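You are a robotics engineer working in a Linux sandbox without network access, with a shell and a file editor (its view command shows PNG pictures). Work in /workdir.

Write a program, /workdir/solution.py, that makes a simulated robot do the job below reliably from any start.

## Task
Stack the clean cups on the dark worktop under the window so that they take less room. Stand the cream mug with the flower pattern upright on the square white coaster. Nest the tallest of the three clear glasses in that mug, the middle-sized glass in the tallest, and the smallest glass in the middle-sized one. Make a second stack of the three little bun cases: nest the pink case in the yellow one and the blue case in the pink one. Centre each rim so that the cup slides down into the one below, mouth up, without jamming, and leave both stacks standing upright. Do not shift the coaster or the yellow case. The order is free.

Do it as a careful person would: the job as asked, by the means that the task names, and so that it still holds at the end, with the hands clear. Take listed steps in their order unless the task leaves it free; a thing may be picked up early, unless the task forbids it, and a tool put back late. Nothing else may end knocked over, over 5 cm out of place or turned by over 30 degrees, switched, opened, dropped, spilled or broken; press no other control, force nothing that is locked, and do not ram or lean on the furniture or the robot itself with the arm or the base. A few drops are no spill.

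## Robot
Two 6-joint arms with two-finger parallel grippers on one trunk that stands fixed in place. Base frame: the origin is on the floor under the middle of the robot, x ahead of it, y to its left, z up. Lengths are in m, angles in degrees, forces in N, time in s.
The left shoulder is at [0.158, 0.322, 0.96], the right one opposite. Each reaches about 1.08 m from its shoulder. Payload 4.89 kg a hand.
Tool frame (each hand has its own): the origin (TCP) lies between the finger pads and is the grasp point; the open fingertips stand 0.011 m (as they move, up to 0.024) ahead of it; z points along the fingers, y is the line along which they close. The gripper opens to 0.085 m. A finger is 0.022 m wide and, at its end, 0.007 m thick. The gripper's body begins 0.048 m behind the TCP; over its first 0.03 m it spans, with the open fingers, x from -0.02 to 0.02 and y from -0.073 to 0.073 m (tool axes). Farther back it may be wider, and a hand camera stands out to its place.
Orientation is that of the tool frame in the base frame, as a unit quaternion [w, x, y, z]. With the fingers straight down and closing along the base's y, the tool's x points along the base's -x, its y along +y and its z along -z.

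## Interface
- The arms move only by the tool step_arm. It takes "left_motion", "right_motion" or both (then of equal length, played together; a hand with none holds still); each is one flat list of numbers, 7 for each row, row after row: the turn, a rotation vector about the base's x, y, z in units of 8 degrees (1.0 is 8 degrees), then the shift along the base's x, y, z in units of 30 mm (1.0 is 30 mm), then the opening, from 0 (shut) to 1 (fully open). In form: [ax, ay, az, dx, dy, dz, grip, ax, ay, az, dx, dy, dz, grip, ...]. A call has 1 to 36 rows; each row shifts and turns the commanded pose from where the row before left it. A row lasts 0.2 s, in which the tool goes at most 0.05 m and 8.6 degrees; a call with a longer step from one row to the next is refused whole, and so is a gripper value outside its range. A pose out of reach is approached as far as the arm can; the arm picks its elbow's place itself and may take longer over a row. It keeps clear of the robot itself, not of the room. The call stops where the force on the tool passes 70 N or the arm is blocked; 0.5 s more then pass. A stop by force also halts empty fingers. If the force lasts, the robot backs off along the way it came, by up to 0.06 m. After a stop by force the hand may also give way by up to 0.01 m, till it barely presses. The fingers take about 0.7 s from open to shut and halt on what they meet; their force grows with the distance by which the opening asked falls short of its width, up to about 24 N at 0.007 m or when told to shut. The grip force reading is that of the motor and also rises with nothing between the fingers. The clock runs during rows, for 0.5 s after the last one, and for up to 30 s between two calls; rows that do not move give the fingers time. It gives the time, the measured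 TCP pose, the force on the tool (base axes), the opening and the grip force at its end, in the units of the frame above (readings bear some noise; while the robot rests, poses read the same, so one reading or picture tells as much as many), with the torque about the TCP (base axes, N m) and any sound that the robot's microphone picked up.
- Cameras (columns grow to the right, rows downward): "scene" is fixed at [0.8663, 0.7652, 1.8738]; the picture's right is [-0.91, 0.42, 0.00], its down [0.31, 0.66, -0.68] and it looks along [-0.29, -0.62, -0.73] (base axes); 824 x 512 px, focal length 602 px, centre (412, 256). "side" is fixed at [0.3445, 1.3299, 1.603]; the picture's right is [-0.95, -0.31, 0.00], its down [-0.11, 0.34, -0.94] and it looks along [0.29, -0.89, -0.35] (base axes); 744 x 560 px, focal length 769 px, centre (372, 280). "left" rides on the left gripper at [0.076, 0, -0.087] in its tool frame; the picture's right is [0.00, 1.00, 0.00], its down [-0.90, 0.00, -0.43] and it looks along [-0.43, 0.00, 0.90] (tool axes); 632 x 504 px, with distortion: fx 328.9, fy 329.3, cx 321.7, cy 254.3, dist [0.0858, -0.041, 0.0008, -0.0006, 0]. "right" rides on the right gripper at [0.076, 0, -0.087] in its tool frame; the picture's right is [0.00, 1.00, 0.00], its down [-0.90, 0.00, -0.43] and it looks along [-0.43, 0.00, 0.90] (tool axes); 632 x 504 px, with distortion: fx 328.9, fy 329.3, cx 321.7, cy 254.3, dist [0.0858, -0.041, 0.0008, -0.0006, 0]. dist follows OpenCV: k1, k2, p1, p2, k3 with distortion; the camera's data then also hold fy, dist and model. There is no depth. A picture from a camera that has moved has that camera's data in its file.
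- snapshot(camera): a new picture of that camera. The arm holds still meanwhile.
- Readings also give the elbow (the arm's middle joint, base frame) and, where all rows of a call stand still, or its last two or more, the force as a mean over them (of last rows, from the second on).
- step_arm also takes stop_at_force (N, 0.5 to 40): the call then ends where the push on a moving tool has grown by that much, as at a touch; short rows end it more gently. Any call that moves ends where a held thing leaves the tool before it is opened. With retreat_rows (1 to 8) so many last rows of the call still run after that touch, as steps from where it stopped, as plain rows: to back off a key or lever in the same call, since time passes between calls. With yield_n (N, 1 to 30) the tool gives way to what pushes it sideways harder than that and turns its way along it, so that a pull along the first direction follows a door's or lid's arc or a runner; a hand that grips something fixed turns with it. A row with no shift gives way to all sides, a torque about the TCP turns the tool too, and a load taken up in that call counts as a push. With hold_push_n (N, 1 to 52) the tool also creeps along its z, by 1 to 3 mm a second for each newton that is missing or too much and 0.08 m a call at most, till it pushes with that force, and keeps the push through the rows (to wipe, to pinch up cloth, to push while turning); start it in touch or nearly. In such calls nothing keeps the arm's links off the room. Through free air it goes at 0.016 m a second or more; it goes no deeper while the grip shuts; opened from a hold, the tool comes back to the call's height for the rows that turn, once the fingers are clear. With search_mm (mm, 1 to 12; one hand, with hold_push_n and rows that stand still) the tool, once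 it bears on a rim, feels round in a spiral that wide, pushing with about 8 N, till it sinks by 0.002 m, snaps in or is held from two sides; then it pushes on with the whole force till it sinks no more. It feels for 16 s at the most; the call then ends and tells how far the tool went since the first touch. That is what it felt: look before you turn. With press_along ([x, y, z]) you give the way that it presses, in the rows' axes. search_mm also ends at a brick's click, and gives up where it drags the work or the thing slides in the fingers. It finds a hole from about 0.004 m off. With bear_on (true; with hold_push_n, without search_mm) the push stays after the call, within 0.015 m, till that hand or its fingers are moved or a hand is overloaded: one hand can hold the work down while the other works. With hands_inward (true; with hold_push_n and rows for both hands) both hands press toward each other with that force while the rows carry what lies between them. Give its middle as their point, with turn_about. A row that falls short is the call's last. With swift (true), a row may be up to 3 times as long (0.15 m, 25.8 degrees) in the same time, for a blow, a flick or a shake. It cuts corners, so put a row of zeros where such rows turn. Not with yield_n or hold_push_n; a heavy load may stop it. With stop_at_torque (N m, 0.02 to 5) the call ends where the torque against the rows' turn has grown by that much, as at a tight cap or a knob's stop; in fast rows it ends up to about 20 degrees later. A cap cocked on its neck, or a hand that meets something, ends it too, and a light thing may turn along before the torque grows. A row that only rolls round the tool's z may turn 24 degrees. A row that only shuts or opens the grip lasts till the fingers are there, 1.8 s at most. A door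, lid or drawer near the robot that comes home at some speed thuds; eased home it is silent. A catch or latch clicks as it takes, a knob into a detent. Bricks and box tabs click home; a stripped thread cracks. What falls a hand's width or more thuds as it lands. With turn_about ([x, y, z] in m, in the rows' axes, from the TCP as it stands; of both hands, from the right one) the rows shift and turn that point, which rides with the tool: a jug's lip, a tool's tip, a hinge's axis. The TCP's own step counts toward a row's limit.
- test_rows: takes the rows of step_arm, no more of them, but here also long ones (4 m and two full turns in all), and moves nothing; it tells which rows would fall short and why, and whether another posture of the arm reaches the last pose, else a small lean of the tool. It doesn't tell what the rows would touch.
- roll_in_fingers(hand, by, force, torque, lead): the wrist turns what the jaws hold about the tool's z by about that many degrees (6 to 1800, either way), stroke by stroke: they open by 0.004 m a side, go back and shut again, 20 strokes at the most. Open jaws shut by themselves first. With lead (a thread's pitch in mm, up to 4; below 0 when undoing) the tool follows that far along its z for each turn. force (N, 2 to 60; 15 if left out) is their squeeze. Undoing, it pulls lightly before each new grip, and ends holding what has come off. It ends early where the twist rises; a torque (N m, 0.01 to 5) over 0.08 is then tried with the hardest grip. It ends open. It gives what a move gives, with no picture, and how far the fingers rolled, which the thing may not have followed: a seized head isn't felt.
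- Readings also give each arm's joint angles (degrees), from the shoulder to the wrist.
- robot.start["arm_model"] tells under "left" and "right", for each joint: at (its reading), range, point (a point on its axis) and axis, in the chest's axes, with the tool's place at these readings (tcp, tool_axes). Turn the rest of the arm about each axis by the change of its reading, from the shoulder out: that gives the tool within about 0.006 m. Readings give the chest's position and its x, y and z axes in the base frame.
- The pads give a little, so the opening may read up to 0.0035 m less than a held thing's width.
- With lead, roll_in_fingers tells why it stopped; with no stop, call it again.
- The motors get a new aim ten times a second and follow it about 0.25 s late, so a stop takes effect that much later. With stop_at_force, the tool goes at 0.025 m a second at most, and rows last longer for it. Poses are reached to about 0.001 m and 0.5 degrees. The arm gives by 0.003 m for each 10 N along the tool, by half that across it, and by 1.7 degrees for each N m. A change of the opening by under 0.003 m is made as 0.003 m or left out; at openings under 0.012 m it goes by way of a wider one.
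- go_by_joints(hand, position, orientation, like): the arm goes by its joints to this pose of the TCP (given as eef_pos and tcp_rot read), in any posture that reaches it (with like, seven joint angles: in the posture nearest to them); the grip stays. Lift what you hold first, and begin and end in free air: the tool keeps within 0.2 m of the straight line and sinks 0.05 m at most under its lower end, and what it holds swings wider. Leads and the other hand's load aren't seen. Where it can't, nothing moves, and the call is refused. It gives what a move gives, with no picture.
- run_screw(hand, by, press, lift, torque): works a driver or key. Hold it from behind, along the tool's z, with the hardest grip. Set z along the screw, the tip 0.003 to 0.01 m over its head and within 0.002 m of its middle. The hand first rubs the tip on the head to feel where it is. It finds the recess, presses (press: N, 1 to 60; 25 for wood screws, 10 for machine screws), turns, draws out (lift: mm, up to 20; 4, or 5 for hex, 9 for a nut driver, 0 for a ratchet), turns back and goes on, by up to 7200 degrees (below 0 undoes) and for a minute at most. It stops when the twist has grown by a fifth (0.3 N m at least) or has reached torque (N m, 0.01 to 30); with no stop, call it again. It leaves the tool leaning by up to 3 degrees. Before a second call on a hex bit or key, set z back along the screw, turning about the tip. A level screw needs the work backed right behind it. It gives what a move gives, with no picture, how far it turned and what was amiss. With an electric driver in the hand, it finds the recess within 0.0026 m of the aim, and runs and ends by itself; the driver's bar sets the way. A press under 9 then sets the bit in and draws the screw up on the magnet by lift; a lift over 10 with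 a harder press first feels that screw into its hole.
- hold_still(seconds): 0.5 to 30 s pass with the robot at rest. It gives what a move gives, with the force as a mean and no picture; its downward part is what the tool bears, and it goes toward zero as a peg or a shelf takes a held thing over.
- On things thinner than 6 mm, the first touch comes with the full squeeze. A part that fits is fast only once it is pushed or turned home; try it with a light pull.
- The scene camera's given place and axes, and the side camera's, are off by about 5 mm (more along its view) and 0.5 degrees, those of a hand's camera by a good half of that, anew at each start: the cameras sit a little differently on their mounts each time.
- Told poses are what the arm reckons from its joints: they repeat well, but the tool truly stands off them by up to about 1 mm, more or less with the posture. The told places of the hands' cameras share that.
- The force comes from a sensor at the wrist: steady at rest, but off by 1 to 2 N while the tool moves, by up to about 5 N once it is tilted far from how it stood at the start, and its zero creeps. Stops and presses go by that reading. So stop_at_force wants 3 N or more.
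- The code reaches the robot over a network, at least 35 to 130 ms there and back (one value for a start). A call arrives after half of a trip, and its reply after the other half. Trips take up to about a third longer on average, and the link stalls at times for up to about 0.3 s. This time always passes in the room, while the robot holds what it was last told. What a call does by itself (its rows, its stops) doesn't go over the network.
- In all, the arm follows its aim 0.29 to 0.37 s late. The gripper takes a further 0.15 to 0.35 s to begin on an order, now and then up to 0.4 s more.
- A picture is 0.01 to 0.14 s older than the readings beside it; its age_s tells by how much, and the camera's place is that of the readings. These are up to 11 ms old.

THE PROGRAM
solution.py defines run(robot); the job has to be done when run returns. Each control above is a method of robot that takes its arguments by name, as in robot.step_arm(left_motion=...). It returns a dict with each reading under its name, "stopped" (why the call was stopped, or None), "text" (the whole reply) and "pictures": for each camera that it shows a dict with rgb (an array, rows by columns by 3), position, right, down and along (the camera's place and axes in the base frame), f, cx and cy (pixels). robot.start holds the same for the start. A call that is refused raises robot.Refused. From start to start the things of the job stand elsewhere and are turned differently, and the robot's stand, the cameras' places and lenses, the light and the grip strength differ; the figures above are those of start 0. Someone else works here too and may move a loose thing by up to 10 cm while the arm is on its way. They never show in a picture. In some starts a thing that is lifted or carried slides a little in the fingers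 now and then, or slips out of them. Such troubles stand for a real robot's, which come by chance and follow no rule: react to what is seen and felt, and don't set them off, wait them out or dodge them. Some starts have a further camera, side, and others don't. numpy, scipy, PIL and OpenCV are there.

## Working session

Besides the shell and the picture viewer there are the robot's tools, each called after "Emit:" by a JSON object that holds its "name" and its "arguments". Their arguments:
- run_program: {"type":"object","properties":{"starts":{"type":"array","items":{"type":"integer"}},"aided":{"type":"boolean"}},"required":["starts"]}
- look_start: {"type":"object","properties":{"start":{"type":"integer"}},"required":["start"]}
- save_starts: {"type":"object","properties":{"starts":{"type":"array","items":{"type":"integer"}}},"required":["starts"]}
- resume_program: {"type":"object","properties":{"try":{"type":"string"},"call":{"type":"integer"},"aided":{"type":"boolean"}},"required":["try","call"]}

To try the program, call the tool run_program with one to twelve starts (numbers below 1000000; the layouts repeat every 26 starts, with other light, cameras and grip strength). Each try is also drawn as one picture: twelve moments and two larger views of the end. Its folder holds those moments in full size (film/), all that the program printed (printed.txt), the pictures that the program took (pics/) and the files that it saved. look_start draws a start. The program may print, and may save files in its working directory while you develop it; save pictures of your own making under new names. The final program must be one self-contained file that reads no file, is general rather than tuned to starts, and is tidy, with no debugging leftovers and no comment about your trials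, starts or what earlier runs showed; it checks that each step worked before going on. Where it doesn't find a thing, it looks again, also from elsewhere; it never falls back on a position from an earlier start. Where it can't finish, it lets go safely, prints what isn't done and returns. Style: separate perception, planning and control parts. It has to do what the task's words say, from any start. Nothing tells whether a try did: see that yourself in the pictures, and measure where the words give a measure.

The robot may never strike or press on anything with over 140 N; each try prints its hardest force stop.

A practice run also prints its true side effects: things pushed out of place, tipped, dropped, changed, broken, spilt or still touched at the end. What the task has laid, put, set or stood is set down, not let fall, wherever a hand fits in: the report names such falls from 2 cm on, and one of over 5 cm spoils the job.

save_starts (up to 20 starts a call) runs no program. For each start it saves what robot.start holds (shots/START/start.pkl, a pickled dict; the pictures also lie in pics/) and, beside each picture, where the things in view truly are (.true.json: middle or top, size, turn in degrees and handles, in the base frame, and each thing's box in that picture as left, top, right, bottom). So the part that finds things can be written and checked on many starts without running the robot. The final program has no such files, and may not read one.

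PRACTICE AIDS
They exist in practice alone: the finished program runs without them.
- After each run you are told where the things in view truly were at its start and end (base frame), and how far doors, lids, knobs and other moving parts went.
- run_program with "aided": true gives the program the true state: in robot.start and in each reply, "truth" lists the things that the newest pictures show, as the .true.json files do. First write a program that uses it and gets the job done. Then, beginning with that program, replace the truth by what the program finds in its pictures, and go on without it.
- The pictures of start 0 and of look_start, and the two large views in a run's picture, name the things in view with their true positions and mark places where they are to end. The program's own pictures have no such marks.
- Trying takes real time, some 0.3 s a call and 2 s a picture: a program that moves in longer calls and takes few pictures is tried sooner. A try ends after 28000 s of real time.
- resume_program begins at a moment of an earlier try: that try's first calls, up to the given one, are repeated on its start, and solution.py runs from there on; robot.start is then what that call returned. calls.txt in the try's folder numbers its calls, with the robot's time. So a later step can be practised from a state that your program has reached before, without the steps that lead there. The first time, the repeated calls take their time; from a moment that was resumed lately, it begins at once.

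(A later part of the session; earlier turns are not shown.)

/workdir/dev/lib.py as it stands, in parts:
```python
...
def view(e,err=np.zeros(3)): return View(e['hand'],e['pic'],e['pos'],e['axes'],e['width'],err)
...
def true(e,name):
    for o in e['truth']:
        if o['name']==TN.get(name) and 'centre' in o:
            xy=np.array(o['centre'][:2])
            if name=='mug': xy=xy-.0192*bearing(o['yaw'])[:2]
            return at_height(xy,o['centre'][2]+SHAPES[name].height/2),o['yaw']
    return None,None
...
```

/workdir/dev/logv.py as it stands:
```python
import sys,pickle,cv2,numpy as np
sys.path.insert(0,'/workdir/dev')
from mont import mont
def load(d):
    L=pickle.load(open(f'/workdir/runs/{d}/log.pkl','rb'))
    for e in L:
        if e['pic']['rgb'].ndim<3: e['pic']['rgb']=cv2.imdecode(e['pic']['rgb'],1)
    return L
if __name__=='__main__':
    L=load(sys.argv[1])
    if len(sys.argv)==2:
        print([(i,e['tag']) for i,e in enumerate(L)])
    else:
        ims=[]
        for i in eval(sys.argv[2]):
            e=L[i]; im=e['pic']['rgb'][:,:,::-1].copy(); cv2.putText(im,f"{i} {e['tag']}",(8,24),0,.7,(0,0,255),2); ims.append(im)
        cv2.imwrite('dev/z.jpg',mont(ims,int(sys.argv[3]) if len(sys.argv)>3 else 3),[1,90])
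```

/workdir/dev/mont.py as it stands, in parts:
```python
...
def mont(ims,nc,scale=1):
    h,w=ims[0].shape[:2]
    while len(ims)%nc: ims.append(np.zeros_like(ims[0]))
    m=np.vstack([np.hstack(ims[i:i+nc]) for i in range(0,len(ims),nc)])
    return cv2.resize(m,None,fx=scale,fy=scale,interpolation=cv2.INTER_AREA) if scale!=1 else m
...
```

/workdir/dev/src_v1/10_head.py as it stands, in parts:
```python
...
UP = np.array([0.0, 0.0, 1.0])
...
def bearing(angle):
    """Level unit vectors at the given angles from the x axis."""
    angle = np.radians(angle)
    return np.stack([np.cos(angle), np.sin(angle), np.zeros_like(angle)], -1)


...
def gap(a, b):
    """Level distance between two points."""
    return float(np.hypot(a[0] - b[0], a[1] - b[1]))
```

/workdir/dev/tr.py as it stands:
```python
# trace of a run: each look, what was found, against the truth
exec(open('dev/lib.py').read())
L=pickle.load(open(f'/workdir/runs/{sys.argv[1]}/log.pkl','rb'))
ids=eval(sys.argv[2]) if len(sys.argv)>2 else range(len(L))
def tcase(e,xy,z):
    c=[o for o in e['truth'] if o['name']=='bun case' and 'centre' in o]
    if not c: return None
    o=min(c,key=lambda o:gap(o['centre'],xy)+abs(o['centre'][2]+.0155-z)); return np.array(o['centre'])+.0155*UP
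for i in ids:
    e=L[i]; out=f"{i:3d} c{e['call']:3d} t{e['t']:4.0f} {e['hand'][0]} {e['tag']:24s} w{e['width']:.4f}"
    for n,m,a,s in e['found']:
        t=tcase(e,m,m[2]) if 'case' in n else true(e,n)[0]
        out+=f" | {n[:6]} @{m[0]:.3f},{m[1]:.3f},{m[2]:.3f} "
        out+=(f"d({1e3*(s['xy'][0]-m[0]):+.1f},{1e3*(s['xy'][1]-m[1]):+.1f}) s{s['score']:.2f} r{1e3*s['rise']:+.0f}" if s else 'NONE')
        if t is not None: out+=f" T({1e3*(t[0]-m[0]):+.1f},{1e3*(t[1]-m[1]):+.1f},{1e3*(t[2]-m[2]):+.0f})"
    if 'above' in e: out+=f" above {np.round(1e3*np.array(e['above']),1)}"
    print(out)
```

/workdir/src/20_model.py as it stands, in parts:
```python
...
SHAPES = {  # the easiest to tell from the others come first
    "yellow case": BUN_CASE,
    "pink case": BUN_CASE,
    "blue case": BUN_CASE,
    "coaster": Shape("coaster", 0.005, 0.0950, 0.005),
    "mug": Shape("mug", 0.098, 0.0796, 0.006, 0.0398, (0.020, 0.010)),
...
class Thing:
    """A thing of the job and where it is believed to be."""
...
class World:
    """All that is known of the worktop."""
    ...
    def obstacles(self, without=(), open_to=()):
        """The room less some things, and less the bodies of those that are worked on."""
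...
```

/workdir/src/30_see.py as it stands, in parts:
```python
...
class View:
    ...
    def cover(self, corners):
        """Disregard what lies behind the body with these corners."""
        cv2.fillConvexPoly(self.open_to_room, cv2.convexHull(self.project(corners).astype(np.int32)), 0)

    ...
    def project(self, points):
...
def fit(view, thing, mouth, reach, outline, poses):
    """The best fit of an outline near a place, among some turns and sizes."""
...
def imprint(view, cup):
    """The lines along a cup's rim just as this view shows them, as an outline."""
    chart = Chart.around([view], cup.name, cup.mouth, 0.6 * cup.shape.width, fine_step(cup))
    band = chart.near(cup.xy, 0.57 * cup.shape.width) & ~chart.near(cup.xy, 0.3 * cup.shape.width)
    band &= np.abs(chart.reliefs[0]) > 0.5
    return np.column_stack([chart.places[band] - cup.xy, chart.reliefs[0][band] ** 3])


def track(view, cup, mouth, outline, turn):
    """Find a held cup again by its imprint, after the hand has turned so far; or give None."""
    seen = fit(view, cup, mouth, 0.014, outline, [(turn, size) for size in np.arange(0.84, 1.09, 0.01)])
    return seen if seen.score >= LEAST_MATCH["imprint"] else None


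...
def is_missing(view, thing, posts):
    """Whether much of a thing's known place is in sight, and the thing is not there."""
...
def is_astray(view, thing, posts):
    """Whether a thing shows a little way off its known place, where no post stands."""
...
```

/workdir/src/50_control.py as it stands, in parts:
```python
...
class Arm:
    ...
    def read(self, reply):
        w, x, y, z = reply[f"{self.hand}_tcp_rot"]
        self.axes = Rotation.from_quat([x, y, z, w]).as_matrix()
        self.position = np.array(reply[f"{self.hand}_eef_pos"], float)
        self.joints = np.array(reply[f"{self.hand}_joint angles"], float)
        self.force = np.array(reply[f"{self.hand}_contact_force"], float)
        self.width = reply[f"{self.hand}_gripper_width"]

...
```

Emit:
{"name": "run_program", "arguments": {"starts": [2,14,18,20,24,25,29,32,35,38], "aided": true}}

```text
start 2: the program ran to its end; ended at 401 s after 236 calls; force stops 0; side effects: none; picture: runs/009_start2/film.png
truly, at the start (base frame, m): flowered mug middle [0.87, 0.235, 0.959], turned 76.0 degrees; coaster middle [0.706, -0.143, 0.912], turned 20.0 degrees; tumbler middle [0.745, 0.09, 0.96], turned 56.0 degrees; juice glass middle [0.723, 0.202, 0.95], turned 105.0 degrees; tumbler top [0.745, 0.09, 0.919], turned 56.0 degrees; sherry glass middle [0.864, -0.158, 0.945], turned 159.0 degrees; juice glass top [0.723, 0.202, 0.919], turned 105.0 degrees; bun case middle [0.924, -0.349, 0.926], turned 147.0 degrees; bun case top [0.76, -0.277, 0.914], turned -155.0 degrees; bun case middle [0.706, -0.012, 0.926], turned -174.0 degrees; bun case top [0.924, -0.349, 0.914], turned 147.0 degrees
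truly, at the end (base frame, m): flowered mug middle [0.717, -0.128, 0.964], turned 53.0 degrees; coaster middle [0.706, -0.143, 0.912], turned 19.0 degrees; tumbler middle [0.706, -0.144, 0.971], turned 44.0 degrees; sill mug top [0.706, -0.143, 0.921], turned 53.0 degrees; juice glass middle [0.708, -0.145, 0.97], turned 80.0 degrees; tumbler top [0.706, -0.144, 0.93], turned 44.0 degrees; sherry glass middle [0.708, -0.145, 0.975], turned 157.0 degrees; juice glass top [0.708, -0.145, 0.939], turned 80.0 degrees; bun case middle [0.758, -0.277, 0.938], turned 152.0 degrees; bun case top [0.758, -0.277, 0.914], turned -154.0 degrees; bun case middle [0.758, -0.277, 0.951], turned 164.0 degrees; bun case top [0.758, -0.277, 0.926], turned 152.0 degrees; microwave start button middle [0.724, -0.482, 1.341], slid to -0.0 (shut 0.0, open 0.002); microwave stop button middle [0.768, -0.482, 1.341], slid to -0.0 (shut 0.0, open 0.002); microwave time dial middle [0.746, -0.473, 1.437], turned to 0.0 degrees (shut 0.0, open 330.0); bun case middle [0.758, -0.277, 0.926], turned -154.0 degrees
truly, parts that move: washing machine soap drawer slides from 0 (shut) to 200 (open) mm: 0 at the start, 0 to 0 on the way, 0 at the end; microwave start button slides from 0 (shut) to 2 (open) mm: -0 at the start, -0 to -0 on the way, -0 at the end; microwave stop button slides from 0 (shut) to 2 (open) mm: -0 at the start, -0 to -0 on the way, -0 at the end; microwave time dial turns from 0 (shut) to 330 (open) degrees: 0 at the start, 0 to 0 on the way, 0 at the end; washing machine start button slides from 0 (shut) to 2 (open) mm: -0 at the start, -0 to -0 on the way, -0 at the end; washing machine program dial turns from 0 (shut) to 315 (open) degrees: -0 at the start, -0 to -0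 on the way, -0 at the end; toaster lever slides from 0 (shut) to 74 (open) mm: -0 at the start, -0 to -0 on the way, -0 at the end
  [30/13] carry:small glass Trying again: the middle glass is not where it was.
  [60/25] lift:small glass Trying again: stopped in row 4 (right hand): the held thing left the tool.
  [140/56] transfer:tall glass Trying again: the mug is not where it was.

start 14: the program ran to its end; ended at 355 s after 199 calls; force stops 0; side effects: none; picture: runs/009_start14/film.png
truly, at the start (base frame, m): flowered mug middle [0.842, 0.296, 0.959], turned -107.0 degrees; coaster middle [0.736, 0.017, 0.912], turned -162.0 degrees; tumbler middle [0.773, 0.151, 0.96], turned 81.0 degrees; sill mug top [0.848, 0.314, 0.916], turned -107.0 degrees; juice glass middle [0.667, -0.088, 0.95], turned -76.0 degrees; tumbler top [0.773, 0.151, 0.919], turned 81.0 degrees; sherry glass middle [0.791, -0.198, 0.945], turned -8.0 degrees; juice glass top [0.667, -0.088, 0.919], turned -76.0 degrees; bun case middle [0.857, -0.29, 0.926], turned 23.0 degrees; bun case top [0.721, -0.333, 0.914], turned 164.0 degrees; bun case middle [0.886, -0.173, 0.926], turned 166.0 degrees; bun case top [0.857, -0.29, 0.914], turned 23.0 degrees
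truly, at the end (base frame, m): flowered mug middle [0.74, -0.001, 0.964], turned -79.0 degrees; coaster middle [0.736, 0.017, 0.912], turned -162.0 degrees; tumbler middle [0.737, 0.018, 0.971], turned 116.0 degrees; sill mug top [0.736, 0.017, 0.921], turned -79.0 degrees; juice glass middle [0.738, 0.02, 0.97], turned -26.0 degrees; tumbler top [0.737, 0.018, 0.93], turned 116.0 degrees; sherry glass middle [0.738, 0.02, 0.975], turned 25.0 degrees; juice glass top [0.738, 0.02, 0.939], turned -26.0 degrees; bun case middle [0.721, -0.335, 0.938], turned 22.0 degrees; bun case top [0.72, -0.334, 0.914], turned 163.0 degrees; bun case middle [0.721, -0.335, 0.951], turned 157.0 degrees; bun case top [0.72, -0.334, 0.927], turned 22.0 degrees; microwave start button middle [0.724, -0.532, 1.341], slid to -0.0 (shut 0.0, open 0.002); bun case middle [0.72, -0.334, 0.926], turned 163.0 degrees; microwave stop button middle [0.768, -0.532, 1.341], slid to -0.0 (shut 0.0, open 0.002); microwave time dial middle [0.746, -0.523, 1.437], turned to 0.0 degrees (shut 0.0, open 330.0)
truly, parts that move: washing machine soap drawer slides from 0 (shut) to 200 (open) mm: 0 at the start, 0 to 0 on the way, 0 at the end; microwave start button slides from 0 (shut) to 2 (open) mm: -0 at the start, -0 to -0 on the way, -0 at the end; microwave stop button slides from 0 (shut) to 2 (open) mm: -0 at the start, -0 to -0 on the way, -0 at the end; microwave time dial turns from 0 (shut) to 330 (open) degrees: 0 at the start, 0 to 0 on the way, 0 at the end; washing machine program dial turns from 0 (shut) to 315 (open) degrees: -0 at the start, -0 to -0 on the way, -0 at the end
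  slide carry:small glass [  5.   3. -12.]
  [45/18] carry:small glass Trying again: the small glass has slid in the fingers.
  slide carry:tall glass [-0.  0. -5.]
  [109/42] carry:tall glass Trying again: the tall glass has slid in the fingers.

start 18: the program ran to its end; ended at 267 s after 166 calls; force stops 0; side effects: none; picture: runs/009_start18/film.png
truly, at the start (base frame, m): flowered mug middle [1.041, 0.108, 0.959], turned 7.0 degrees; coaster middle [0.893, -0.012, 0.912], turned -68.0 degrees; tumbler middle [0.734, 0.064, 0.96], turned -43.0 degrees; sill mug top [1.022, 0.106, 0.916], turned 7.0 degrees; juice glass middle [0.741, -0.045, 0.95], turned 100.0 degrees; tumbler top [0.734, 0.064, 0.919], turned -43.0 degrees; sherry glass middle [0.865, -0.215, 0.945], turned -82.0 degrees; juice glass top [0.741, -0.045, 0.919], turned 100.0 degrees; bun case middle [0.921, -0.343, 0.926], turned -161.0 degrees; bun case top [0.787, -0.364, 0.914], turned 5.0 degrees; bun case middle [0.92, -0.14, 0.926], turned 180.0 degrees; bun case top [0.921, -0.343, 0.914], turned -161.0 degrees; microwave start button middle [0.774, -0.482, 1.341], slid to -0.0 (shut 0.0, open 0.002); microwave stop button middle [0.818, -0.482, 1.341], slid to -0.0 (shut 0.0, open 0.002); bun case middle [0.787, -0.364, 0.926], turned 5.0 degrees
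truly, at the end (base frame, m): flowered mug middle [0.911, -0.012, 0.964], turned -2.0 degrees; coaster middle [0.893, -0.012, 0.912], turned -68.0 degrees; tumbler middle [0.891, -0.011, 0.971], turned -46.0 degrees; sill mug top [0.892, -0.011, 0.921], turned -2.0 degrees; juice glass middle [0.89, -0.012, 0.97], turned 99.0 degrees; tumbler top [0.891, -0.011, 0.93], turned -46.0 degrees; sherry glass middle [0.89, -0.012, 0.975], turned -55.0 degrees; juice glass top [0.89, -0.012, 0.939], turned 99.0 degrees; bun case middle [0.785, -0.365, 0.938], turned -162.0 degrees; bun case top [0.785, -0.365, 0.914], turned 5.0 degrees; bun case middle [0.785, -0.365, 0.95], turned 162.0 degrees; bun case top [0.785, -0.365, 0.927], turned -162.0 degrees; microwave start button middle [0.774, -0.482, 1.341], slid to -0.0 (shut 0.0, open 0.002); microwave stop button middle [0.818, -0.482, 1.341], slid to -0.0 (shut 0.0, open 0.002); bun case middle [0.785, -0.365, 0.926], turned 5.0 degrees
truly, parts that move: microwave start button slides from 0 (shut) to 2 (open) mm: -0 at the start, -0 to -0 on the way, -0 at the end; microwave stop button slides from 0 (shut) to 2 (open) mm: -0 at the start, -0 to -0 on the way, -0 at the end; washing machine soap drawer slides from 0 (shut) to 200 (open) mm: 0 at the start, 0 to 0 on the way, 0 at the end; washing machine start button slides from 0 (shut) to 2 (open) mm: -0 at the start, -0 to -0 on the way, -0 at the end; washing machine program dial turns from 0 (shut) to 315 (open) degrees: -0 at the start, -0 to -0 on the way, -0 at the end; washing machine power button slides from 0 (shut) to 2 (open) mm: -0 at the start, -0 to -0 on the way, -0 at the end
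  jam 0.0488
  [47/16] reach_for:middle glass Trying again: the tall glass is not where it was.

start 20: the program ran to its end; ended at 299 s after 166 calls; force stops 0; side effects: none; picture: runs/009_start20/film.png
truly, at the start (base frame, m): flowered mug middle [0.886, 0.187, 0.959], turned -138.0 degrees; coaster middle [1.052, 0.108, 0.912], turned -87.0 degrees; tumbler middle [0.858, -0.022, 0.96], turned -2.0 degrees; sill mug top [0.9, 0.2, 0.916], turned -138.0 degrees; juice glass middle [0.958, -0.032, 0.95], turned -15.0 degrees; tumbler top [0.858, -0.022, 0.919], turned -2.0 degrees; sherry glass middle [0.884, -0.208, 0.945], turned -134.0 degrees; juice glass top [0.958, -0.032, 0.919], turned -15.0 degrees; bun case middle [1.007, -0.406, 0.926], turned 53.0 degrees; bun case top [0.83, -0.322, 0.914], turned 57.0 degrees; bun case middle [0.795, -0.191, 0.926], turned -104.0 degrees; bun case top [1.007, -0.406, 0.914], turned 53.0 degrees
truly, at the end (base frame, m): flowered mug middle [1.037, 0.098, 0.964], turned -144.0 degrees; coaster middle [1.052, 0.108, 0.912], turned -87.0 degrees; tumbler middle [1.053, 0.109, 0.971], turned 1.0 degrees; sill mug top [1.052, 0.109, 0.921], turned -144.0 degrees; juice glass middle [1.054, 0.108, 0.97], turned -11.0 degrees; tumbler top [1.053, 0.109, 0.93], turned 1.0 degrees; sherry glass middle [1.054, 0.108, 0.975], turned -114.0 degrees; juice glass top [1.054, 0.108, 0.939], turned -11.0 degrees; bun case middle [0.829, -0.323, 0.938], turned 62.0 degrees; bun case top [0.829, -0.322, 0.914], turned 58.0 degrees; bun case middle [0.829, -0.323, 0.951], turned -112.0 degrees; bun case top [0.829, -0.322, 0.927], turned 62.0 degrees; microwave start button middle [0.824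, -0.532, 1.341], slid to -0.0 (shut 0.0, open 0.002); bun case middle [0.829, -0.322, 0.926], turned 58.0 degrees; microwave stop button middle [0.868, -0.532, 1.341], slid to -0.0 (shut 0.0, open 0.002); microwave time dial middle [0.846, -0.523, 1.437], turned to 0.0 degrees (shut 0.0, open 330.0)
truly, parts that move: washing machine soap drawer slides from 0 (shut) to 200 (open) mm: 0 at the start, 0 to 0 on the way, 0 at the end; washing machine program dial turns from 0 (shut) to 315 (open) degrees: -0 at the start, -0 to -0 on the way, -0 at the end; microwave start button slides from 0 (shut) to 2 (open) mm: -0 at the start, -0 to -0 on the way, -0 at the end; microwave stop button slides from 0 (shut) to 2 (open) mm: -0 at the start, -0 to -0 on the way, -0 at the end; microwave time dial turns from 0 (shut) to 330 (open) degrees: 0 at the start, 0 to 0 on the way, 0 at the end; washing machine power button slides from 0 (shut) to 2 (open) mm: -0 at the start, -0 to -0 on the way, -0 at the end; toaster lever slides from 0 (shut) to 74 (open) mm: -0 at the start, -0 to -0 on the way, -0 at the end
  jam 0.0488

start 24: the program ran to its end; ended at 243 s after 149 calls; force stops 0; side effects: none; picture: runs/009_start24/film.png
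truly, at the start (base frame, m): flowered mug middle [0.94, 0.234, 0.959], turned 23.0 degrees; coaster middle [0.85, 0.016, 0.912], turned 106.0 degrees; tumbler middle [0.674, 0.272, 0.96], turned 128.0 degrees; sill mug top [0.923, 0.227, 0.916], turned 23.0 degrees; juice glass middle [0.668, -0.094, 0.95], turned -169.0 degrees; tumbler top [0.674, 0.272, 0.919], turned 128.0 degrees; sherry glass middle [0.789, -0.215, 0.945], turned -105.0 degrees; juice glass top [0.668, -0.094, 0.919], turned -169.0 degrees; bun case middle [0.84, -0.389, 0.926], turned 52.0 degrees; bun case top [0.675, -0.365, 0.914], turned -53.0 degrees; bun case middle [0.879, -0.12, 0.926], turned 55.0 degrees; bun case top [0.84, -0.389, 0.914], turned 52.0 degrees
truly, at the end (base frame, m): flowered mug middle [0.868, 0.016, 0.964], turned -3.0 degrees; coaster middle [0.85, 0.016, 0.912], turned 106.0 degrees; tumbler middle [0.849, 0.017, 0.971], turned 95.0 degrees; sill mug top [0.85, 0.017, 0.921], turned -3.0 degrees; juice glass middle [0.848, 0.015, 0.97], turned -170.0 degrees; tumbler top [0.849, 0.017, 0.93], turned 95.0 degrees; sherry glass middle [0.848, 0.015, 0.975], turned -93.0 degrees; juice glass top [0.848, 0.015, 0.939], turned -170.0 degrees; bun case middle [0.674, -0.365, 0.939], turned 51.0 degrees; bun case top [0.674, -0.365, 0.914], turned -53.0 degrees; bun case middle [0.674, -0.365, 0.952], turned 34.0 degrees; bun case top [0.674, -0.366, 0.927], turned 51.0 degrees; microwave start button middle [0.724, -0.482, 1.341], slid to -0.0 (shut 0.0, open 0.002); bun case middle [0.674, -0.365, 0.926], turned -53.0 degrees; microwave stop button middle [0.768, -0.482, 1.341], slid to -0.0 (shut 0.0, open 0.002); microwave time dial middle [0.746, -0.473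, 1.437], turned to 0.0 degrees (shut 0.0, open 330.0)
truly, parts that move: washing machine soap drawer slides from 0 (shut) to 200 (open) mm: 0 at the start, 0 to 0 on the way, 0 at the end; microwave start button slides from 0 (shut) to 2 (open) mm: -0 at the start, -0 to -0 on the way, -0 at the end; microwave stop button slides from 0 (shut) to 2 (open) mm: -0 at the start, -0 to -0 on the way, -0 at the end; microwave time dial turns from 0 (shut) to 330 (open) degrees: 0 at the start, 0 to 0 on the way, 0 at the end; washing machine program dial turns from 0 (shut) to 315 (open) degrees: -0 at the start, -0 to -0 on the way, -0 at the end; toaster lever slides from 0 (shut) to 74 (open) mm: -0 at the start, -0 to -0 on the way, -0 at the end; toaster cancel button slides from 0 (shut) to 2 (open) mm: -0 at the start, -0 to -0 on the way, -0 at the end
  slide carry:middle glass [-1. -1.  5.]

start 25: the program ran to its end; ended at 238 s after 150 calls; force stops 0; side effects: none; picture: runs/009_start25/film.png
truly, at the start (base frame, m): flowered mug middle [0.997, 0.28, 0.959], turned 136.0 degrees; coaster middle [0.883, -0.028, 0.912], turned -13.0 degrees; tumbler middle [0.772, 0.303, 0.96], turned 5.0 degrees; sill mug top [1.01, 0.267, 0.916], turned 136.0 degrees; juice glass middle [0.77, 0.169, 0.95], turned -112.0 degrees; tumbler top [0.772, 0.303, 0.919], turned 5.0 degrees; sherry glass middle [0.763, -0.2, 0.945], turned 79.0 degrees; juice glass top [0.77, 0.169, 0.919], turned -112.0 degrees; bun case middle [0.919, -0.34, 0.926], turned -16.0 degrees; bun case top [0.815, -0.385, 0.914], turned 9.0 degrees; bun case middle [0.907, -0.203, 0.926], turned -55.0 degrees; bun case top [0.919, -0.34, 0.914], turned -16.0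 degrees
truly, at the end (base frame, m): flowered mug middle [0.873, -0.011, 0.964], turned 117.0 degrees; coaster middle [0.883, -0.028, 0.912], turned -13.0 degrees; tumbler middle [0.883, -0.028, 0.971], turned -18.0 degrees; sill mug top [0.882, -0.028, 0.921], turned 117.0 degrees; juice glass middle [0.884, -0.029, 0.97], turned -121.0 degrees; tumbler top [0.883, -0.028, 0.93], turned -18.0 degrees; sherry glass middle [0.884, -0.029, 0.975], turned 85.0 degrees; juice glass top [0.884, -0.029, 0.939], turned -121.0 degrees; bun case middle [0.813, -0.386, 0.939], turned -18.0 degrees; bun case top [0.813, -0.386, 0.914], turned 9.0 degrees; bun case middle [0.813, -0.386, 0.952], turned -64.0 degrees; bun case top [0.813, -0.386, 0.928], turned -18.0 degrees; microwave start button middle [0.774, -0.482, 1.341], slid to -0.0 (shut 0.0, open 0.002); microwave stop button middle [0.818, -0.482, 1.341], slid to -0.0 (shut 0.0, open 0.002); microwave time dial middle [0.796, -0.473, 1.437], turned to 0.0 degrees (shut 0.0, open 330.0); bun case middle [0.813, -0.386, 0.926], turned 9.0 degrees
truly, parts that move: washing machine soap drawer slides from 0 (shut) to 200 (open) mm: 0 at the start, 0 to 0 on the way, 0 at the end; washing machine program dial turns from 0 (shut) to 315 (open) degrees: -0 at the start, -0 to -0 on the way, -0 at the end; microwave start button slides from 0 (shut) to 2 (open) mm: -0 at the start, -0 to -0 on the way, -0 at the end; microwave stop button slides from 0 (shut) to 2 (open) mm: -0 at the start, -0 to -0 on the way, -0 at the end; microwave time dial turns from 0 (shut) to 330 (open) degrees: 0 at the start, 0 to 0 on the way, 0 at the end
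  jam 0.0493

start 29: the program ran to its end; ended at 275 s after 169 calls; force stops 0; side effects: none; picture: runs/009_start29/film.png
truly, at the start (base frame, m): flowered mug middle [1.04, 0.123, 0.959], turned -84.0 degrees; coaster middle [0.919, -0.039, 0.912], turned -1.0 degrees; tumbler middle [0.805, 0.225, 0.96], turned -162.0 degrees; sill mug top [1.038, 0.142, 0.916], turned -84.0 degrees; juice glass middle [0.812, -0.019, 0.95], turned 2.0 degrees; tumbler top [0.805, 0.225, 0.919], turned -162.0 degrees; sherry glass middle [0.79, -0.144, 0.945], turned -118.0 degrees; juice glass top [0.812, -0.019, 0.919], turned 2.0 degrees; bun case middle [0.892, -0.34, 0.926], turned -143.0 degrees; bun case top [0.749, -0.332, 0.914], turned -82.0 degrees; bun case middle [0.927, -0.164, 0.926], turned -19.0 degrees; bun case top [0.892, -0.34, 0.914], turned -143.0 degrees
truly, at the end (base frame, m): flowered mug middle [0.921, -0.058, 0.964], turned -82.0 degrees; coaster middle [0.919, -0.039, 0.912], turned -1.0 degrees; tumbler middle [0.92, -0.039, 0.971], turned -167.0 degrees; sill mug top [0.919, -0.039, 0.921], turned -82.0 degrees; juice glass middle [0.92, -0.037, 0.97], turned 10.0 degrees; tumbler top [0.92, -0.039, 0.93], turned -167.0 degrees; sherry glass middle [0.92, -0.037, 0.975], turned -119.0 degrees; juice glass top [0.92, -0.037, 0.939], turned 10.0 degrees; bun case middle [0.748, -0.333, 0.939], turned -147.0 degrees; bun case top [0.748, -0.333, 0.914], turned -82.0 degrees; bun case middle [0.748, -0.333, 0.952], turned -23.0 degrees; bun case top [0.748, -0.333, 0.928], turned -147.0 degrees; microwave start button middle [0.774, -0.482, 1.341], slid to -0.0 (shut 0.0, open 0.002); bun case middle [0.748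, -0.333, 0.926], turned -82.0 degrees; microwave stop button middle [0.818, -0.482, 1.341], slid to -0.0 (shut 0.0, open 0.002); microwave time dial middle [0.796, -0.473, 1.437], turned to 0.0 degrees (shut 0.0, open 330.0)
truly, parts that move: washing machine soap drawer slides from 0 (shut) to 200 (open) mm: 0 at the start, 0 to 0 on the way, 0 at the end; microwave start button slides from 0 (shut) to 2 (open) mm: -0 at the start, -0 to -0 on the way, -0 at the end; washing machine program dial turns from 0 (shut) to 315 (open) degrees: -0 at the start, -0 to -0 on the way, -0 at the end; microwave stop button slides from 0 (shut) to 2 (open) mm: -0 at the start, -0 to -0 on the way, -0 at the end; microwave time dial turns from 0 (shut) to 330 (open) degrees: 0 at the start, 0 to 0 on the way, 0 at the end
  jam 0.0488
  slide lift:blue case [-0.  0. -5.]
  [120/47] lift:blue case Trying again: the blue case has slid in the fingers.
  slide carry:blue case [ 2.  0. -2.]

start 32: the program ran to its end; ended at 234 s after 145 calls; force stops 0; side effects: none; picture: runs/009_start32/film.png
truly, at the start (base frame, m): flowered mug middle [1.037, 0.325, 0.959], turned -105.0 degrees; coaster middle [0.973, -0.069, 0.912], turned 172.0 degrees; tumbler middle [0.78, 0.181, 0.96], turned 36.0 degrees; sill mug top [1.042, 0.343, 0.916], turned -105.0 degrees; juice glass middle [0.82, 0.08, 0.95], turned 50.0 degrees; tumbler top [0.78, 0.181, 0.919], turned 36.0 degrees; sherry glass middle [0.894, -0.16, 0.945], turned 91.0 degrees; juice glass top [0.82, 0.08, 0.919], turned 50.0 degrees; bun case middle [0.982, -0.211, 0.926], turned -154.0 degrees; bun case top [0.914, -0.375, 0.914], turned -75.0 degrees; bun case middle [1.056, -0.333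, 0.926], turned 98.0 degrees; bun case top [0.982, -0.211, 0.914], turned -154.0 degrees
truly, at the end (base frame, m): flowered mug middle [0.971, -0.087, 0.964], turned -97.0 degrees; coaster middle [0.973, -0.069, 0.912], turned 172.0 degrees; tumbler middle [0.974, -0.067, 0.971], turned 58.0 degrees; sill mug top [0.973, -0.068, 0.921], turned -97.0 degrees; juice glass middle [0.974, -0.067, 0.97], turned 79.0 degrees; tumbler top [0.974, -0.067, 0.93], turned 58.0 degrees; sherry glass middle [0.974, -0.067, 0.975], turned 131.0 degrees; juice glass top [0.974, -0.067, 0.939], turned 79.0 degrees; bun case middle [0.913, -0.375, 0.938], turned -162.0 degrees; bun case top [0.913, -0.375, 0.914], turned -76.0 degrees; bun case middle [0.913, -0.375, 0.951], turned 96.0 degrees; bun case top [0.914, -0.376, 0.927], turned -162.0 degrees; microwave start button middle [0.824, -0.482, 1.341], slid to -0.0 (shut 0.0, open 0.002); microwave stop button middle [0.868, -0.482, 1.341], slid to -0.0 (shut 0.0, open 0.002); microwave time dial middle [0.846, -0.473, 1.437], turned to 0.0 degrees (shut 0.0, open 330.0)
truly, parts that move: washing machine soap drawer slides from 0 (shut) to 200 (open) mm: 0 at the start, 0 to 0 on the way, 0 at the end; washing machine program dial turns from 0 (shut) to 315 (open) degrees: -0 at the start, -0 to -0 on the way, -0 at the end; microwave start button slides from 0 (shut) to 2 (open) mm: -0 at the start, -0 to -0 on the way, -0 at the end; microwave stop button slides from 0 (shut) to 2 (open) mm: -0 at the start, -0 to -0 on the way, -0 at the end; microwave time dial turns from 0 (shut) to 330 (open) degrees: 0 at the start, 0 to 0 on the way, 0 at the end; toaster cancel button slides from 0 (shut) to 2 (open) mm: -0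 at the start, -0 to -0 on the way, -0 at the end

start 35: the program ran to its end; ended at 230 s after 152 calls; force stops 0; side effects: none; picture: runs/009_start35/film.png
truly, at the start (base frame, m): flowered mug middle [0.932, 0.312, 0.959], turned 121.0 degrees; coaster middle [0.842, 0.001, 0.912], turned 111.0 degrees; tumbler middle [0.764, 0.137, 0.96], turned 139.0 degrees; sill mug top [0.942, 0.296, 0.916], turned 121.0 degrees; juice glass middle [0.718, 0.012, 0.95], turned 159.0 degrees; tumbler top [0.764, 0.137, 0.919], turned 139.0 degrees; sherry glass middle [0.775, -0.14, 0.945], turned -172.0 degrees; juice glass top [0.718, 0.012, 0.919], turned 159.0 degrees; bun case middle [0.947, -0.333, 0.926], turned -65.0 degrees; bun case top [0.795, -0.376, 0.914], turned 170.0 degrees; bun case middle [0.681, -0.186, 0.926], turned 157.0 degrees; bun case top [0.947, -0.333, 0.914], turned -65.0 degrees; microwave start button middle [0.724, -0.482, 1.341], slid to -0.0 (shut 0.0, open 0.002); microwave stop button middle [0.768, -0.482, 1.341], slid to -0.0 (shut 0.0, open 0.002); microwave time dial middle [0.746, -0.473, 1.437], turned to 0.0 degrees (shut 0.0, open 330.0)
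truly, at the end (base frame, m): flowered mug middle [0.834, 0.018, 0.964], turned 112.0 degrees; coaster middle [0.841, 0.001, 0.912], turned 111.0 degrees; tumbler middle [0.842, 0.0, 0.971], turned 145.0 degrees; sill mug top [0.841, 0.001, 0.921], turned 112.0 degrees; juice glass middle [0.84, 0.0, 0.97], turned 173.0 degrees; tumbler top [0.842, 0.0, 0.93], turned 145.0 degrees; sherry glass middle [0.84, 0.0, 0.975], turned -161.0 degrees; juice glass top [0.84, 0.0, 0.939], turned 173.0 degrees; bun case middle [0.793, -0.376, 0.938], turned -65.0 degrees; bun case top [0.793, -0.376, 0.914], turned 170.0 degrees; bun case middle [0.793, -0.376, 0.951], turned 145.0 degrees; bun case top [0.793, -0.376, 0.926], turned -65.0 degrees; microwave start button middle [0.724, -0.482, 1.341], slid to -0.0 (shut 0.0, open 0.002); microwave stop button middle [0.768, -0.482, 1.341], slid to -0.0 (shut 0.0, open 0.002); microwave time dial middle [0.746, -0.473, 1.437], turned to 0.0 degrees (shut 0.0, open 330.0); bun case middle [0.793, -0.376, 0.926], turned 170.0 degrees
truly, parts that move: microwave start button slides from 0 (shut) to 2 (open) mm: -0 at the start, -0 to -0 on the way, -0 at the end; microwave stop button slides from 0 (shut) to 2 (open) mm: -0 at the start, -0 to -0 on the way, -0 at the end; microwave time dial turns from 0 (shut) to 330 (open) degrees: 0 at the start, 0 to 0 on the way, 0 at the end; washing machine soap drawer slides from 0 (shut) to 200 (open) mm: 0 at the start, 0 to 0 on the way, 0 at the end; washing machine program dial turns from 0 (shut) to 315 (open) degrees: -0 at the start, -0 to -0 on the way, -0 at the end; toaster cancel button slides from 0 (shut) to 2 (open) mm: -0 at the start, -0 to -0 on the way, -0 at the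 end
  jam 0.0488

start 38: the program ran to its end; ended at 248 s after 150 calls; force stops 0; side effects: none; picture: runs/009_start38/film.png
truly, at the start (base frame, m): flowered mug middle [0.874, 0.322, 0.959], turned 14.0 degrees; coaster middle [0.97, 0.01, 0.912], turned -180.0 degrees; tumbler middle [0.776, -0.007, 0.96], turned -74.0 degrees; juice glass middle [0.865, -0.038, 0.95], turned 101.0 degrees; tumbler top [0.776, -0.007, 0.919], turned -74.0 degrees; sherry glass middle [0.79, -0.184, 0.945], turned -149.0 degrees; juice glass top [0.865, -0.038, 0.919], turned 101.0 degrees; bun case middle [0.973, -0.24, 0.926], turned -154.0 degrees; bun case top [0.858, -0.34, 0.914], turned 89.0 degrees; bun case middle [0.97, -0.14, 0.926], turned -180.0 degrees; bun case top [0.973, -0.24, 0.914], turned -154.0 degrees; microwave start button middle [0.824, -0.482, 1.341], slid to -0.0 (shut 0.0, open 0.002); microwave stop button middle [0.868, -0.482, 1.341], slid to -0.0 (shut 0.0, open 0.002)
truly, at the end (base frame, m): flowered mug middle [0.989, 0.01, 0.964], turned -3.0 degrees; coaster middle [0.97, 0.01, 0.912], turned 180.0 degrees; tumbler middle [0.969, 0.012, 0.971], turned -75.0 degrees; sill mug top [0.97, 0.011, 0.921], turned -3.0 degrees; juice glass middle [0.971, 0.012, 0.97], turned 98.0 degrees; tumbler top [0.969, 0.012, 0.93], turned -75.0 degrees; sherry glass middle [0.971, 0.012, 0.975], turned -159.0 degrees; juice glass top [0.971, 0.012, 0.939], turned 98.0 degrees; bun case middle [0.858, -0.342, 0.938], turned -152.0 degrees; bun case top [0.858, -0.342, 0.914], turned 85.0 degrees; bun case middle [0.858, -0.342, 0.951], turned 168.0 degrees; bun case top [0.858, -0.342, 0.927], turned -152.0 degrees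; microwave start button middle [0.824, -0.482, 1.341], slid to -0.0 (shut 0.0, open 0.002); microwave stop button middle [0.868, -0.482, 1.341], slid to -0.0 (shut 0.0, open 0.002); microwave time dial middle [0.846, -0.473, 1.437], turned to 0.0 degrees (shut 0.0, open 330.0); bun case middle [0.858, -0.342, 0.926], turned 85.0 degrees
truly, parts that move: microwave start button slides from 0 (shut) to 2 (open) mm: -0 at the start, -0 to -0 on the way, -0 at the end; microwave stop button slides from 0 (shut) to 2 (open) mm: -0 at the start, -0 to -0 on the way, -0 at the end; washing machine soap drawer slides from 0 (shut) to 200 (open) mm: 0 at the start, 0 to 0 on the way, 0 at the end; washing machine program dial turns from 0 (shut) to 315 (open) degrees: -0 at the start, -0 to -0 on the way, -0 at the end; microwave time dial turns from 0 (shut) to 330 (open) degrees: 0 at the start, 0 to 0 on the way, 0 at the end
  jam 0.0488
```

```bash
cd /workdir && python dev/tr.py 009_start24 | grep -E "(lift|carry):middle" | cut -c1-170; python - <<'E'
exec(open('dev/lib.py').read())
L=pickle.load(open('runs/009_start2/log.pkl','rb'))
for i in(6,13,50,56,63): print(i,L[i]['tag'],L[i]['belief']['mug'][0],true(L[i],'mug')[0],L[i]['belief']['middle glass'][0],true(L[i],'middle glass')[0])
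ims=[]
for d,k in(('007_start4',195),('007_start6',None)):
    L=load(d); ids=[i for i,e in enumerate(L) if any(o['name']=='sherry glass' and o.get('tilt',0)>60 for o in e['truth']) and e['tag'].startswith('survey')]
    o=[o for o in L[ids[0]]['truth'] if o['name']=='sherry glass'][0]; print(d,ids[:14],o)
    for i in ids[:6]:
        e=L[i]; v=view(e,e['err']); u=v.project(np.array(o['centre'])).astype(int)
        im=cv2.copyMakeBorder(e['pic']['rgb'][:,:,::-1],200,200,200,200,0)[u[1]+140:u[1]+260,u[0]+140:u[0]+260]
        if im.shape[:2]==(120,120): ims.append(cv2.resize(im,None,fx=2,fy=2,interpolation=cv2.INTER_CUBIC))
cv2.imwrite('dev/z.jpg',mont(ims,6),[1,90])
E
```

```text
 19 c 49 t  85 l lift:middle glass        w0.0548 | middle @0.669,-0.094,0.990 d(-1.1,-1.3) s0.67 r-3 T(-1.8,-1.2,+0)
 20 c 51 t  86 l lift:middle glass        w0.0548 | middle @0.668,-0.096,1.001 d(+0.6,+0.2) s0.83 r+0 T(+0.2,-0.4,-0)
 21 c 53 t  91 l carry:middle glass       w0.0548 | middle @0.726,0.185,1.007 d(+0.1,+0.2) s0.44 r+0 T(+0.2,+0.0,+0)
 22 c 55 t  94 l carry:middle glass       w0.0548 | middle @0.674,0.272,1.103 d(-0.8,-0.6) s0.36 r+5 T(-0.3,-0.3,-0) above [4.1]
6 transfer:small glass [0.8666 0.2153] [0.8654 0.2164 1.008 ] [0.7233 0.2009] [0.723 0.202 0.99 ]
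13 carry:small glass [0.8666 0.2153] [0.8654 0.2164 1.008 ] [0.7233 0.2009] [0.723 0.202 0.99 ]
50 reach_for:middle glass [0.8663 0.2155] [0.8654 0.2164 1.008 ] [0.7228 0.1994] [0.723 0.201 0.99 ]
56 transfer:tall glass [0.8663 0.2155] [0.8024 0.2524 1.008 ] [0.745  0.0894] [0.748 0.091 0.999]
63 transfer:tall glass [0.8042 0.2517] [0.8024 0.2524 1.008 ] [0.7482 0.0896] [0.748 0.091 0.999]
007_start4 [195, 196, 197, 198, 199, 200, 201, 202, 203, 204, 205, 206, 214, 215] {'name': 'sherry glass', 'centre': [0.907, -0.149, 0.932], 'size': [0.05, 0.049, 0.07], 'yaw': 23.0, 'tilt': 86, 'foot_top_z': [0.904, 0.961]}
007_start6 [13, 14, 15, 16, 17, 18, 19, 20, 21, 22, 23, 24, 32, 33] {'name': 'sherry glass', 'centre': [0.952, -0.16, 0.932], 'size': [0.05, 0.049, 0.07], 'yaw': 98.0, 'tilt': 86, 'foot_top_z': [0.897, 0.967]}
```

View /workdir/dev/z.jpg

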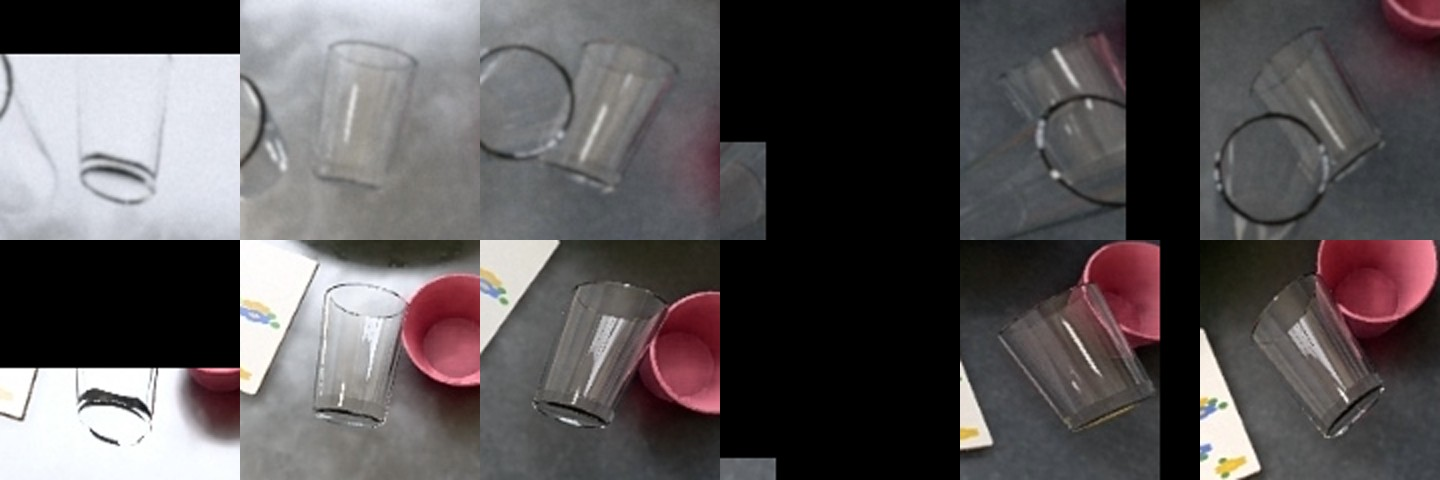

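```bash
cd /workdir && cat > dev/t7.py <<'E'
# replay of the tracker and the watch tests on logs
exec(open('dev/lib.py').read())
import glob,os
cv2.setNumThreads(1)
def heading(a): return np.degrees(np.arctan2(a[0,1],-a[1,1]))
def tcase(e,xy,z):
    c=[o for o in e['truth'] if o['name']=='bun case' and 'centre' in o]
    o=min(c,key=lambda o:gap(o['centre'],xy)+abs(o['centre'][2]+.0155-z)); return np.array(o['centre'])+.0155*UP
def job(d):
    L=load(d); out=[]; reg=None
    for i,e in enumerate(L):
        tag,_,name=e['tag'].partition(':')
        if tag not in('lift','carry'): reg=None; continue
        th=Thing(name); v=view(e,e['err'])
        if tag=='lift' and L[i-1]['tag'].startswith('reach_for'):
            th.xy=e['belief'][name][0]; t=tcase(e,th.xy,th.level) if 'case' in name else true(e,name)[0]
            if t is None: reg=None; continue
            reg=(imprint(v,th),(th.mouth-e['pos'])@e['axes'],heading(e['axes']),(t-e['pos'])@e['axes']); continue
        if reg is None: continue
        m=e['pos']+e['axes']@reg[1]; turn=heading(e['axes'])-reg[2]
        s=track(v,th,m,reg[0],turn); s0=fit(v,th,m,.0012,reg[0],[(turn,1.)])
        t=tcase(e,m,m[2]) if 'case' in name else true(e,name)[0]
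        if t is None or s is None: continue
        out.append((d,i,tag,name,round(s.score,2),round(s0.score,2),1e3*(s.mouth-m),1e3*(t-e['pos']-e['axes']@reg[3])))
    return out
from multiprocessing import Pool
R=sum(Pool(2).map(job,[os.path.basename(d) for d in sorted(glob.glob('runs/00[89]*')+glob.glob('runs/01*'))]),[])
np.set_printoptions(precision=1)
for name in list(SHAPES):
    r=[x for x in R if x[3]==name and x[2]=='carry']
    if r: print(name,len(r),'score min/med %.2f %.2f'%(min(x[4] for x in r),np.median([x[4] for x in r])))
for x in R:
    if np.linalg.norm(x[6])>2 or np.linalg.norm(x[7])>2.6 or x[4]<.4: print(*x)
E
python dev/t7.py; python - <<'E'
exec(open('dev/lib.py').read())
L=load('009_start2'); e=L[13]; v=view(e,e['err']); W=World(); W.bowl=e['bowl']
for n,(xy,l,y) in e['belief'].items(): W[n].xy=xy; W[n].yaw=y
cup=W['small glass']; m=e['found'][0][3]['mouth']; v.cover(m+.58*cup.shape.width*bearing(np.arange(0.,360,15)))
th=W['middle glass']; posts=W.obstacles(without=[th,cup]).posts
print(m,th.mouth,is_missing(v,th,posts),is_astray(v,th,posts))
M=load('009_start24')
cv2.imwrite('dev/z.jpg',mont([x['pic']['rgb'][:,:,::-1].copy() for x in(e,M[19],M[22])],3),[1,90])
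E
```

```text
pink case 40 score min/med 0.73 0.79
blue case 43 score min/med 0.59 0.73
mug 37 score min/med 0.73 0.82
tall glass 44 score min/med 0.48 0.69
middle glass 30 score min/med 0.32 0.60
small glass 42 score min/med 0.40 0.61
008_start13 39 carry pink case 0.75 0.63 [ 0.2  0.1 -2.7] [ 0.2  0.2 -1.2]
008_start17 22 carry middle glass 0.37 0.33 [-1.5 -0.3  2.5] [ 0.7 -0.5 -0.3]
008_start6 57 carry mug 0.73 0.22 [ 0.1 -0.5 -4.9] [-0.5 -0.3 -4.2]
009_start14 18 carry small glass 0.62 0.32 [  5.3   2.8 -12.1] [  6.1   2.5 -13. ]
009_start14 42 carry tall glass 0.48 0.16 [-0.4  0.4 -5.1] [ 2.4 -0.3 -4.6]
009_start14 67 carry blue case 0.61 0.57 [ 0.3  0.4 -2.6] [-0.3  0.5  0.1]
009_start18 55 carry blue case 0.74 0.63 [ 0.2 -0.2 -2.6] [ 0.5 -0.9 -2.4]
009_start18 56 carry blue case 0.73 0.62 [ 0.6 -0.3 -2.6] [ 0.3 -0.3 -2. ]
009_start24 22 carry middle glass 0.35 0.28 [ 0.7  1.4 -5.3] [ 0.4 -0.1 -0.3]
009_start29 47 lift blue case 0.5 0.38 [-0.6  0.  -5.1] [ 0.  -1.1 -4.9]
009_start29 55 carry blue case 0.7 0.59 [ 1.3  0.1 -2.5] [ 0.4 -0.4 -3.2]
009_start29 56 carry blue case 0.73 0.51 [ 1.8  0.  -2.5] [ 0.4  0.3 -3.3]
009_start29 65 carry mug 0.83 0.64 [-0.1 -0.2 -2.3] [ 0.  -0.6 -1.3]
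009_start35 22 carry middle glass 0.32 0.34 [0.2 0.1 0. ] [0.3 0.2 0.4]
009_start38 29 carry tall glass 0.61 0.44 [-0.5  0.2 -2.5] [-0.3 -0.8 -3.2]
009_start38 30 carry tall glass 0.5 0.35 [-0.7  0.2 -2.5] [ 0.6 -0.6 -3.1]
[0.7234 0.2012 1.0751] [0.7233 0.2009 0.99  ] False True
```

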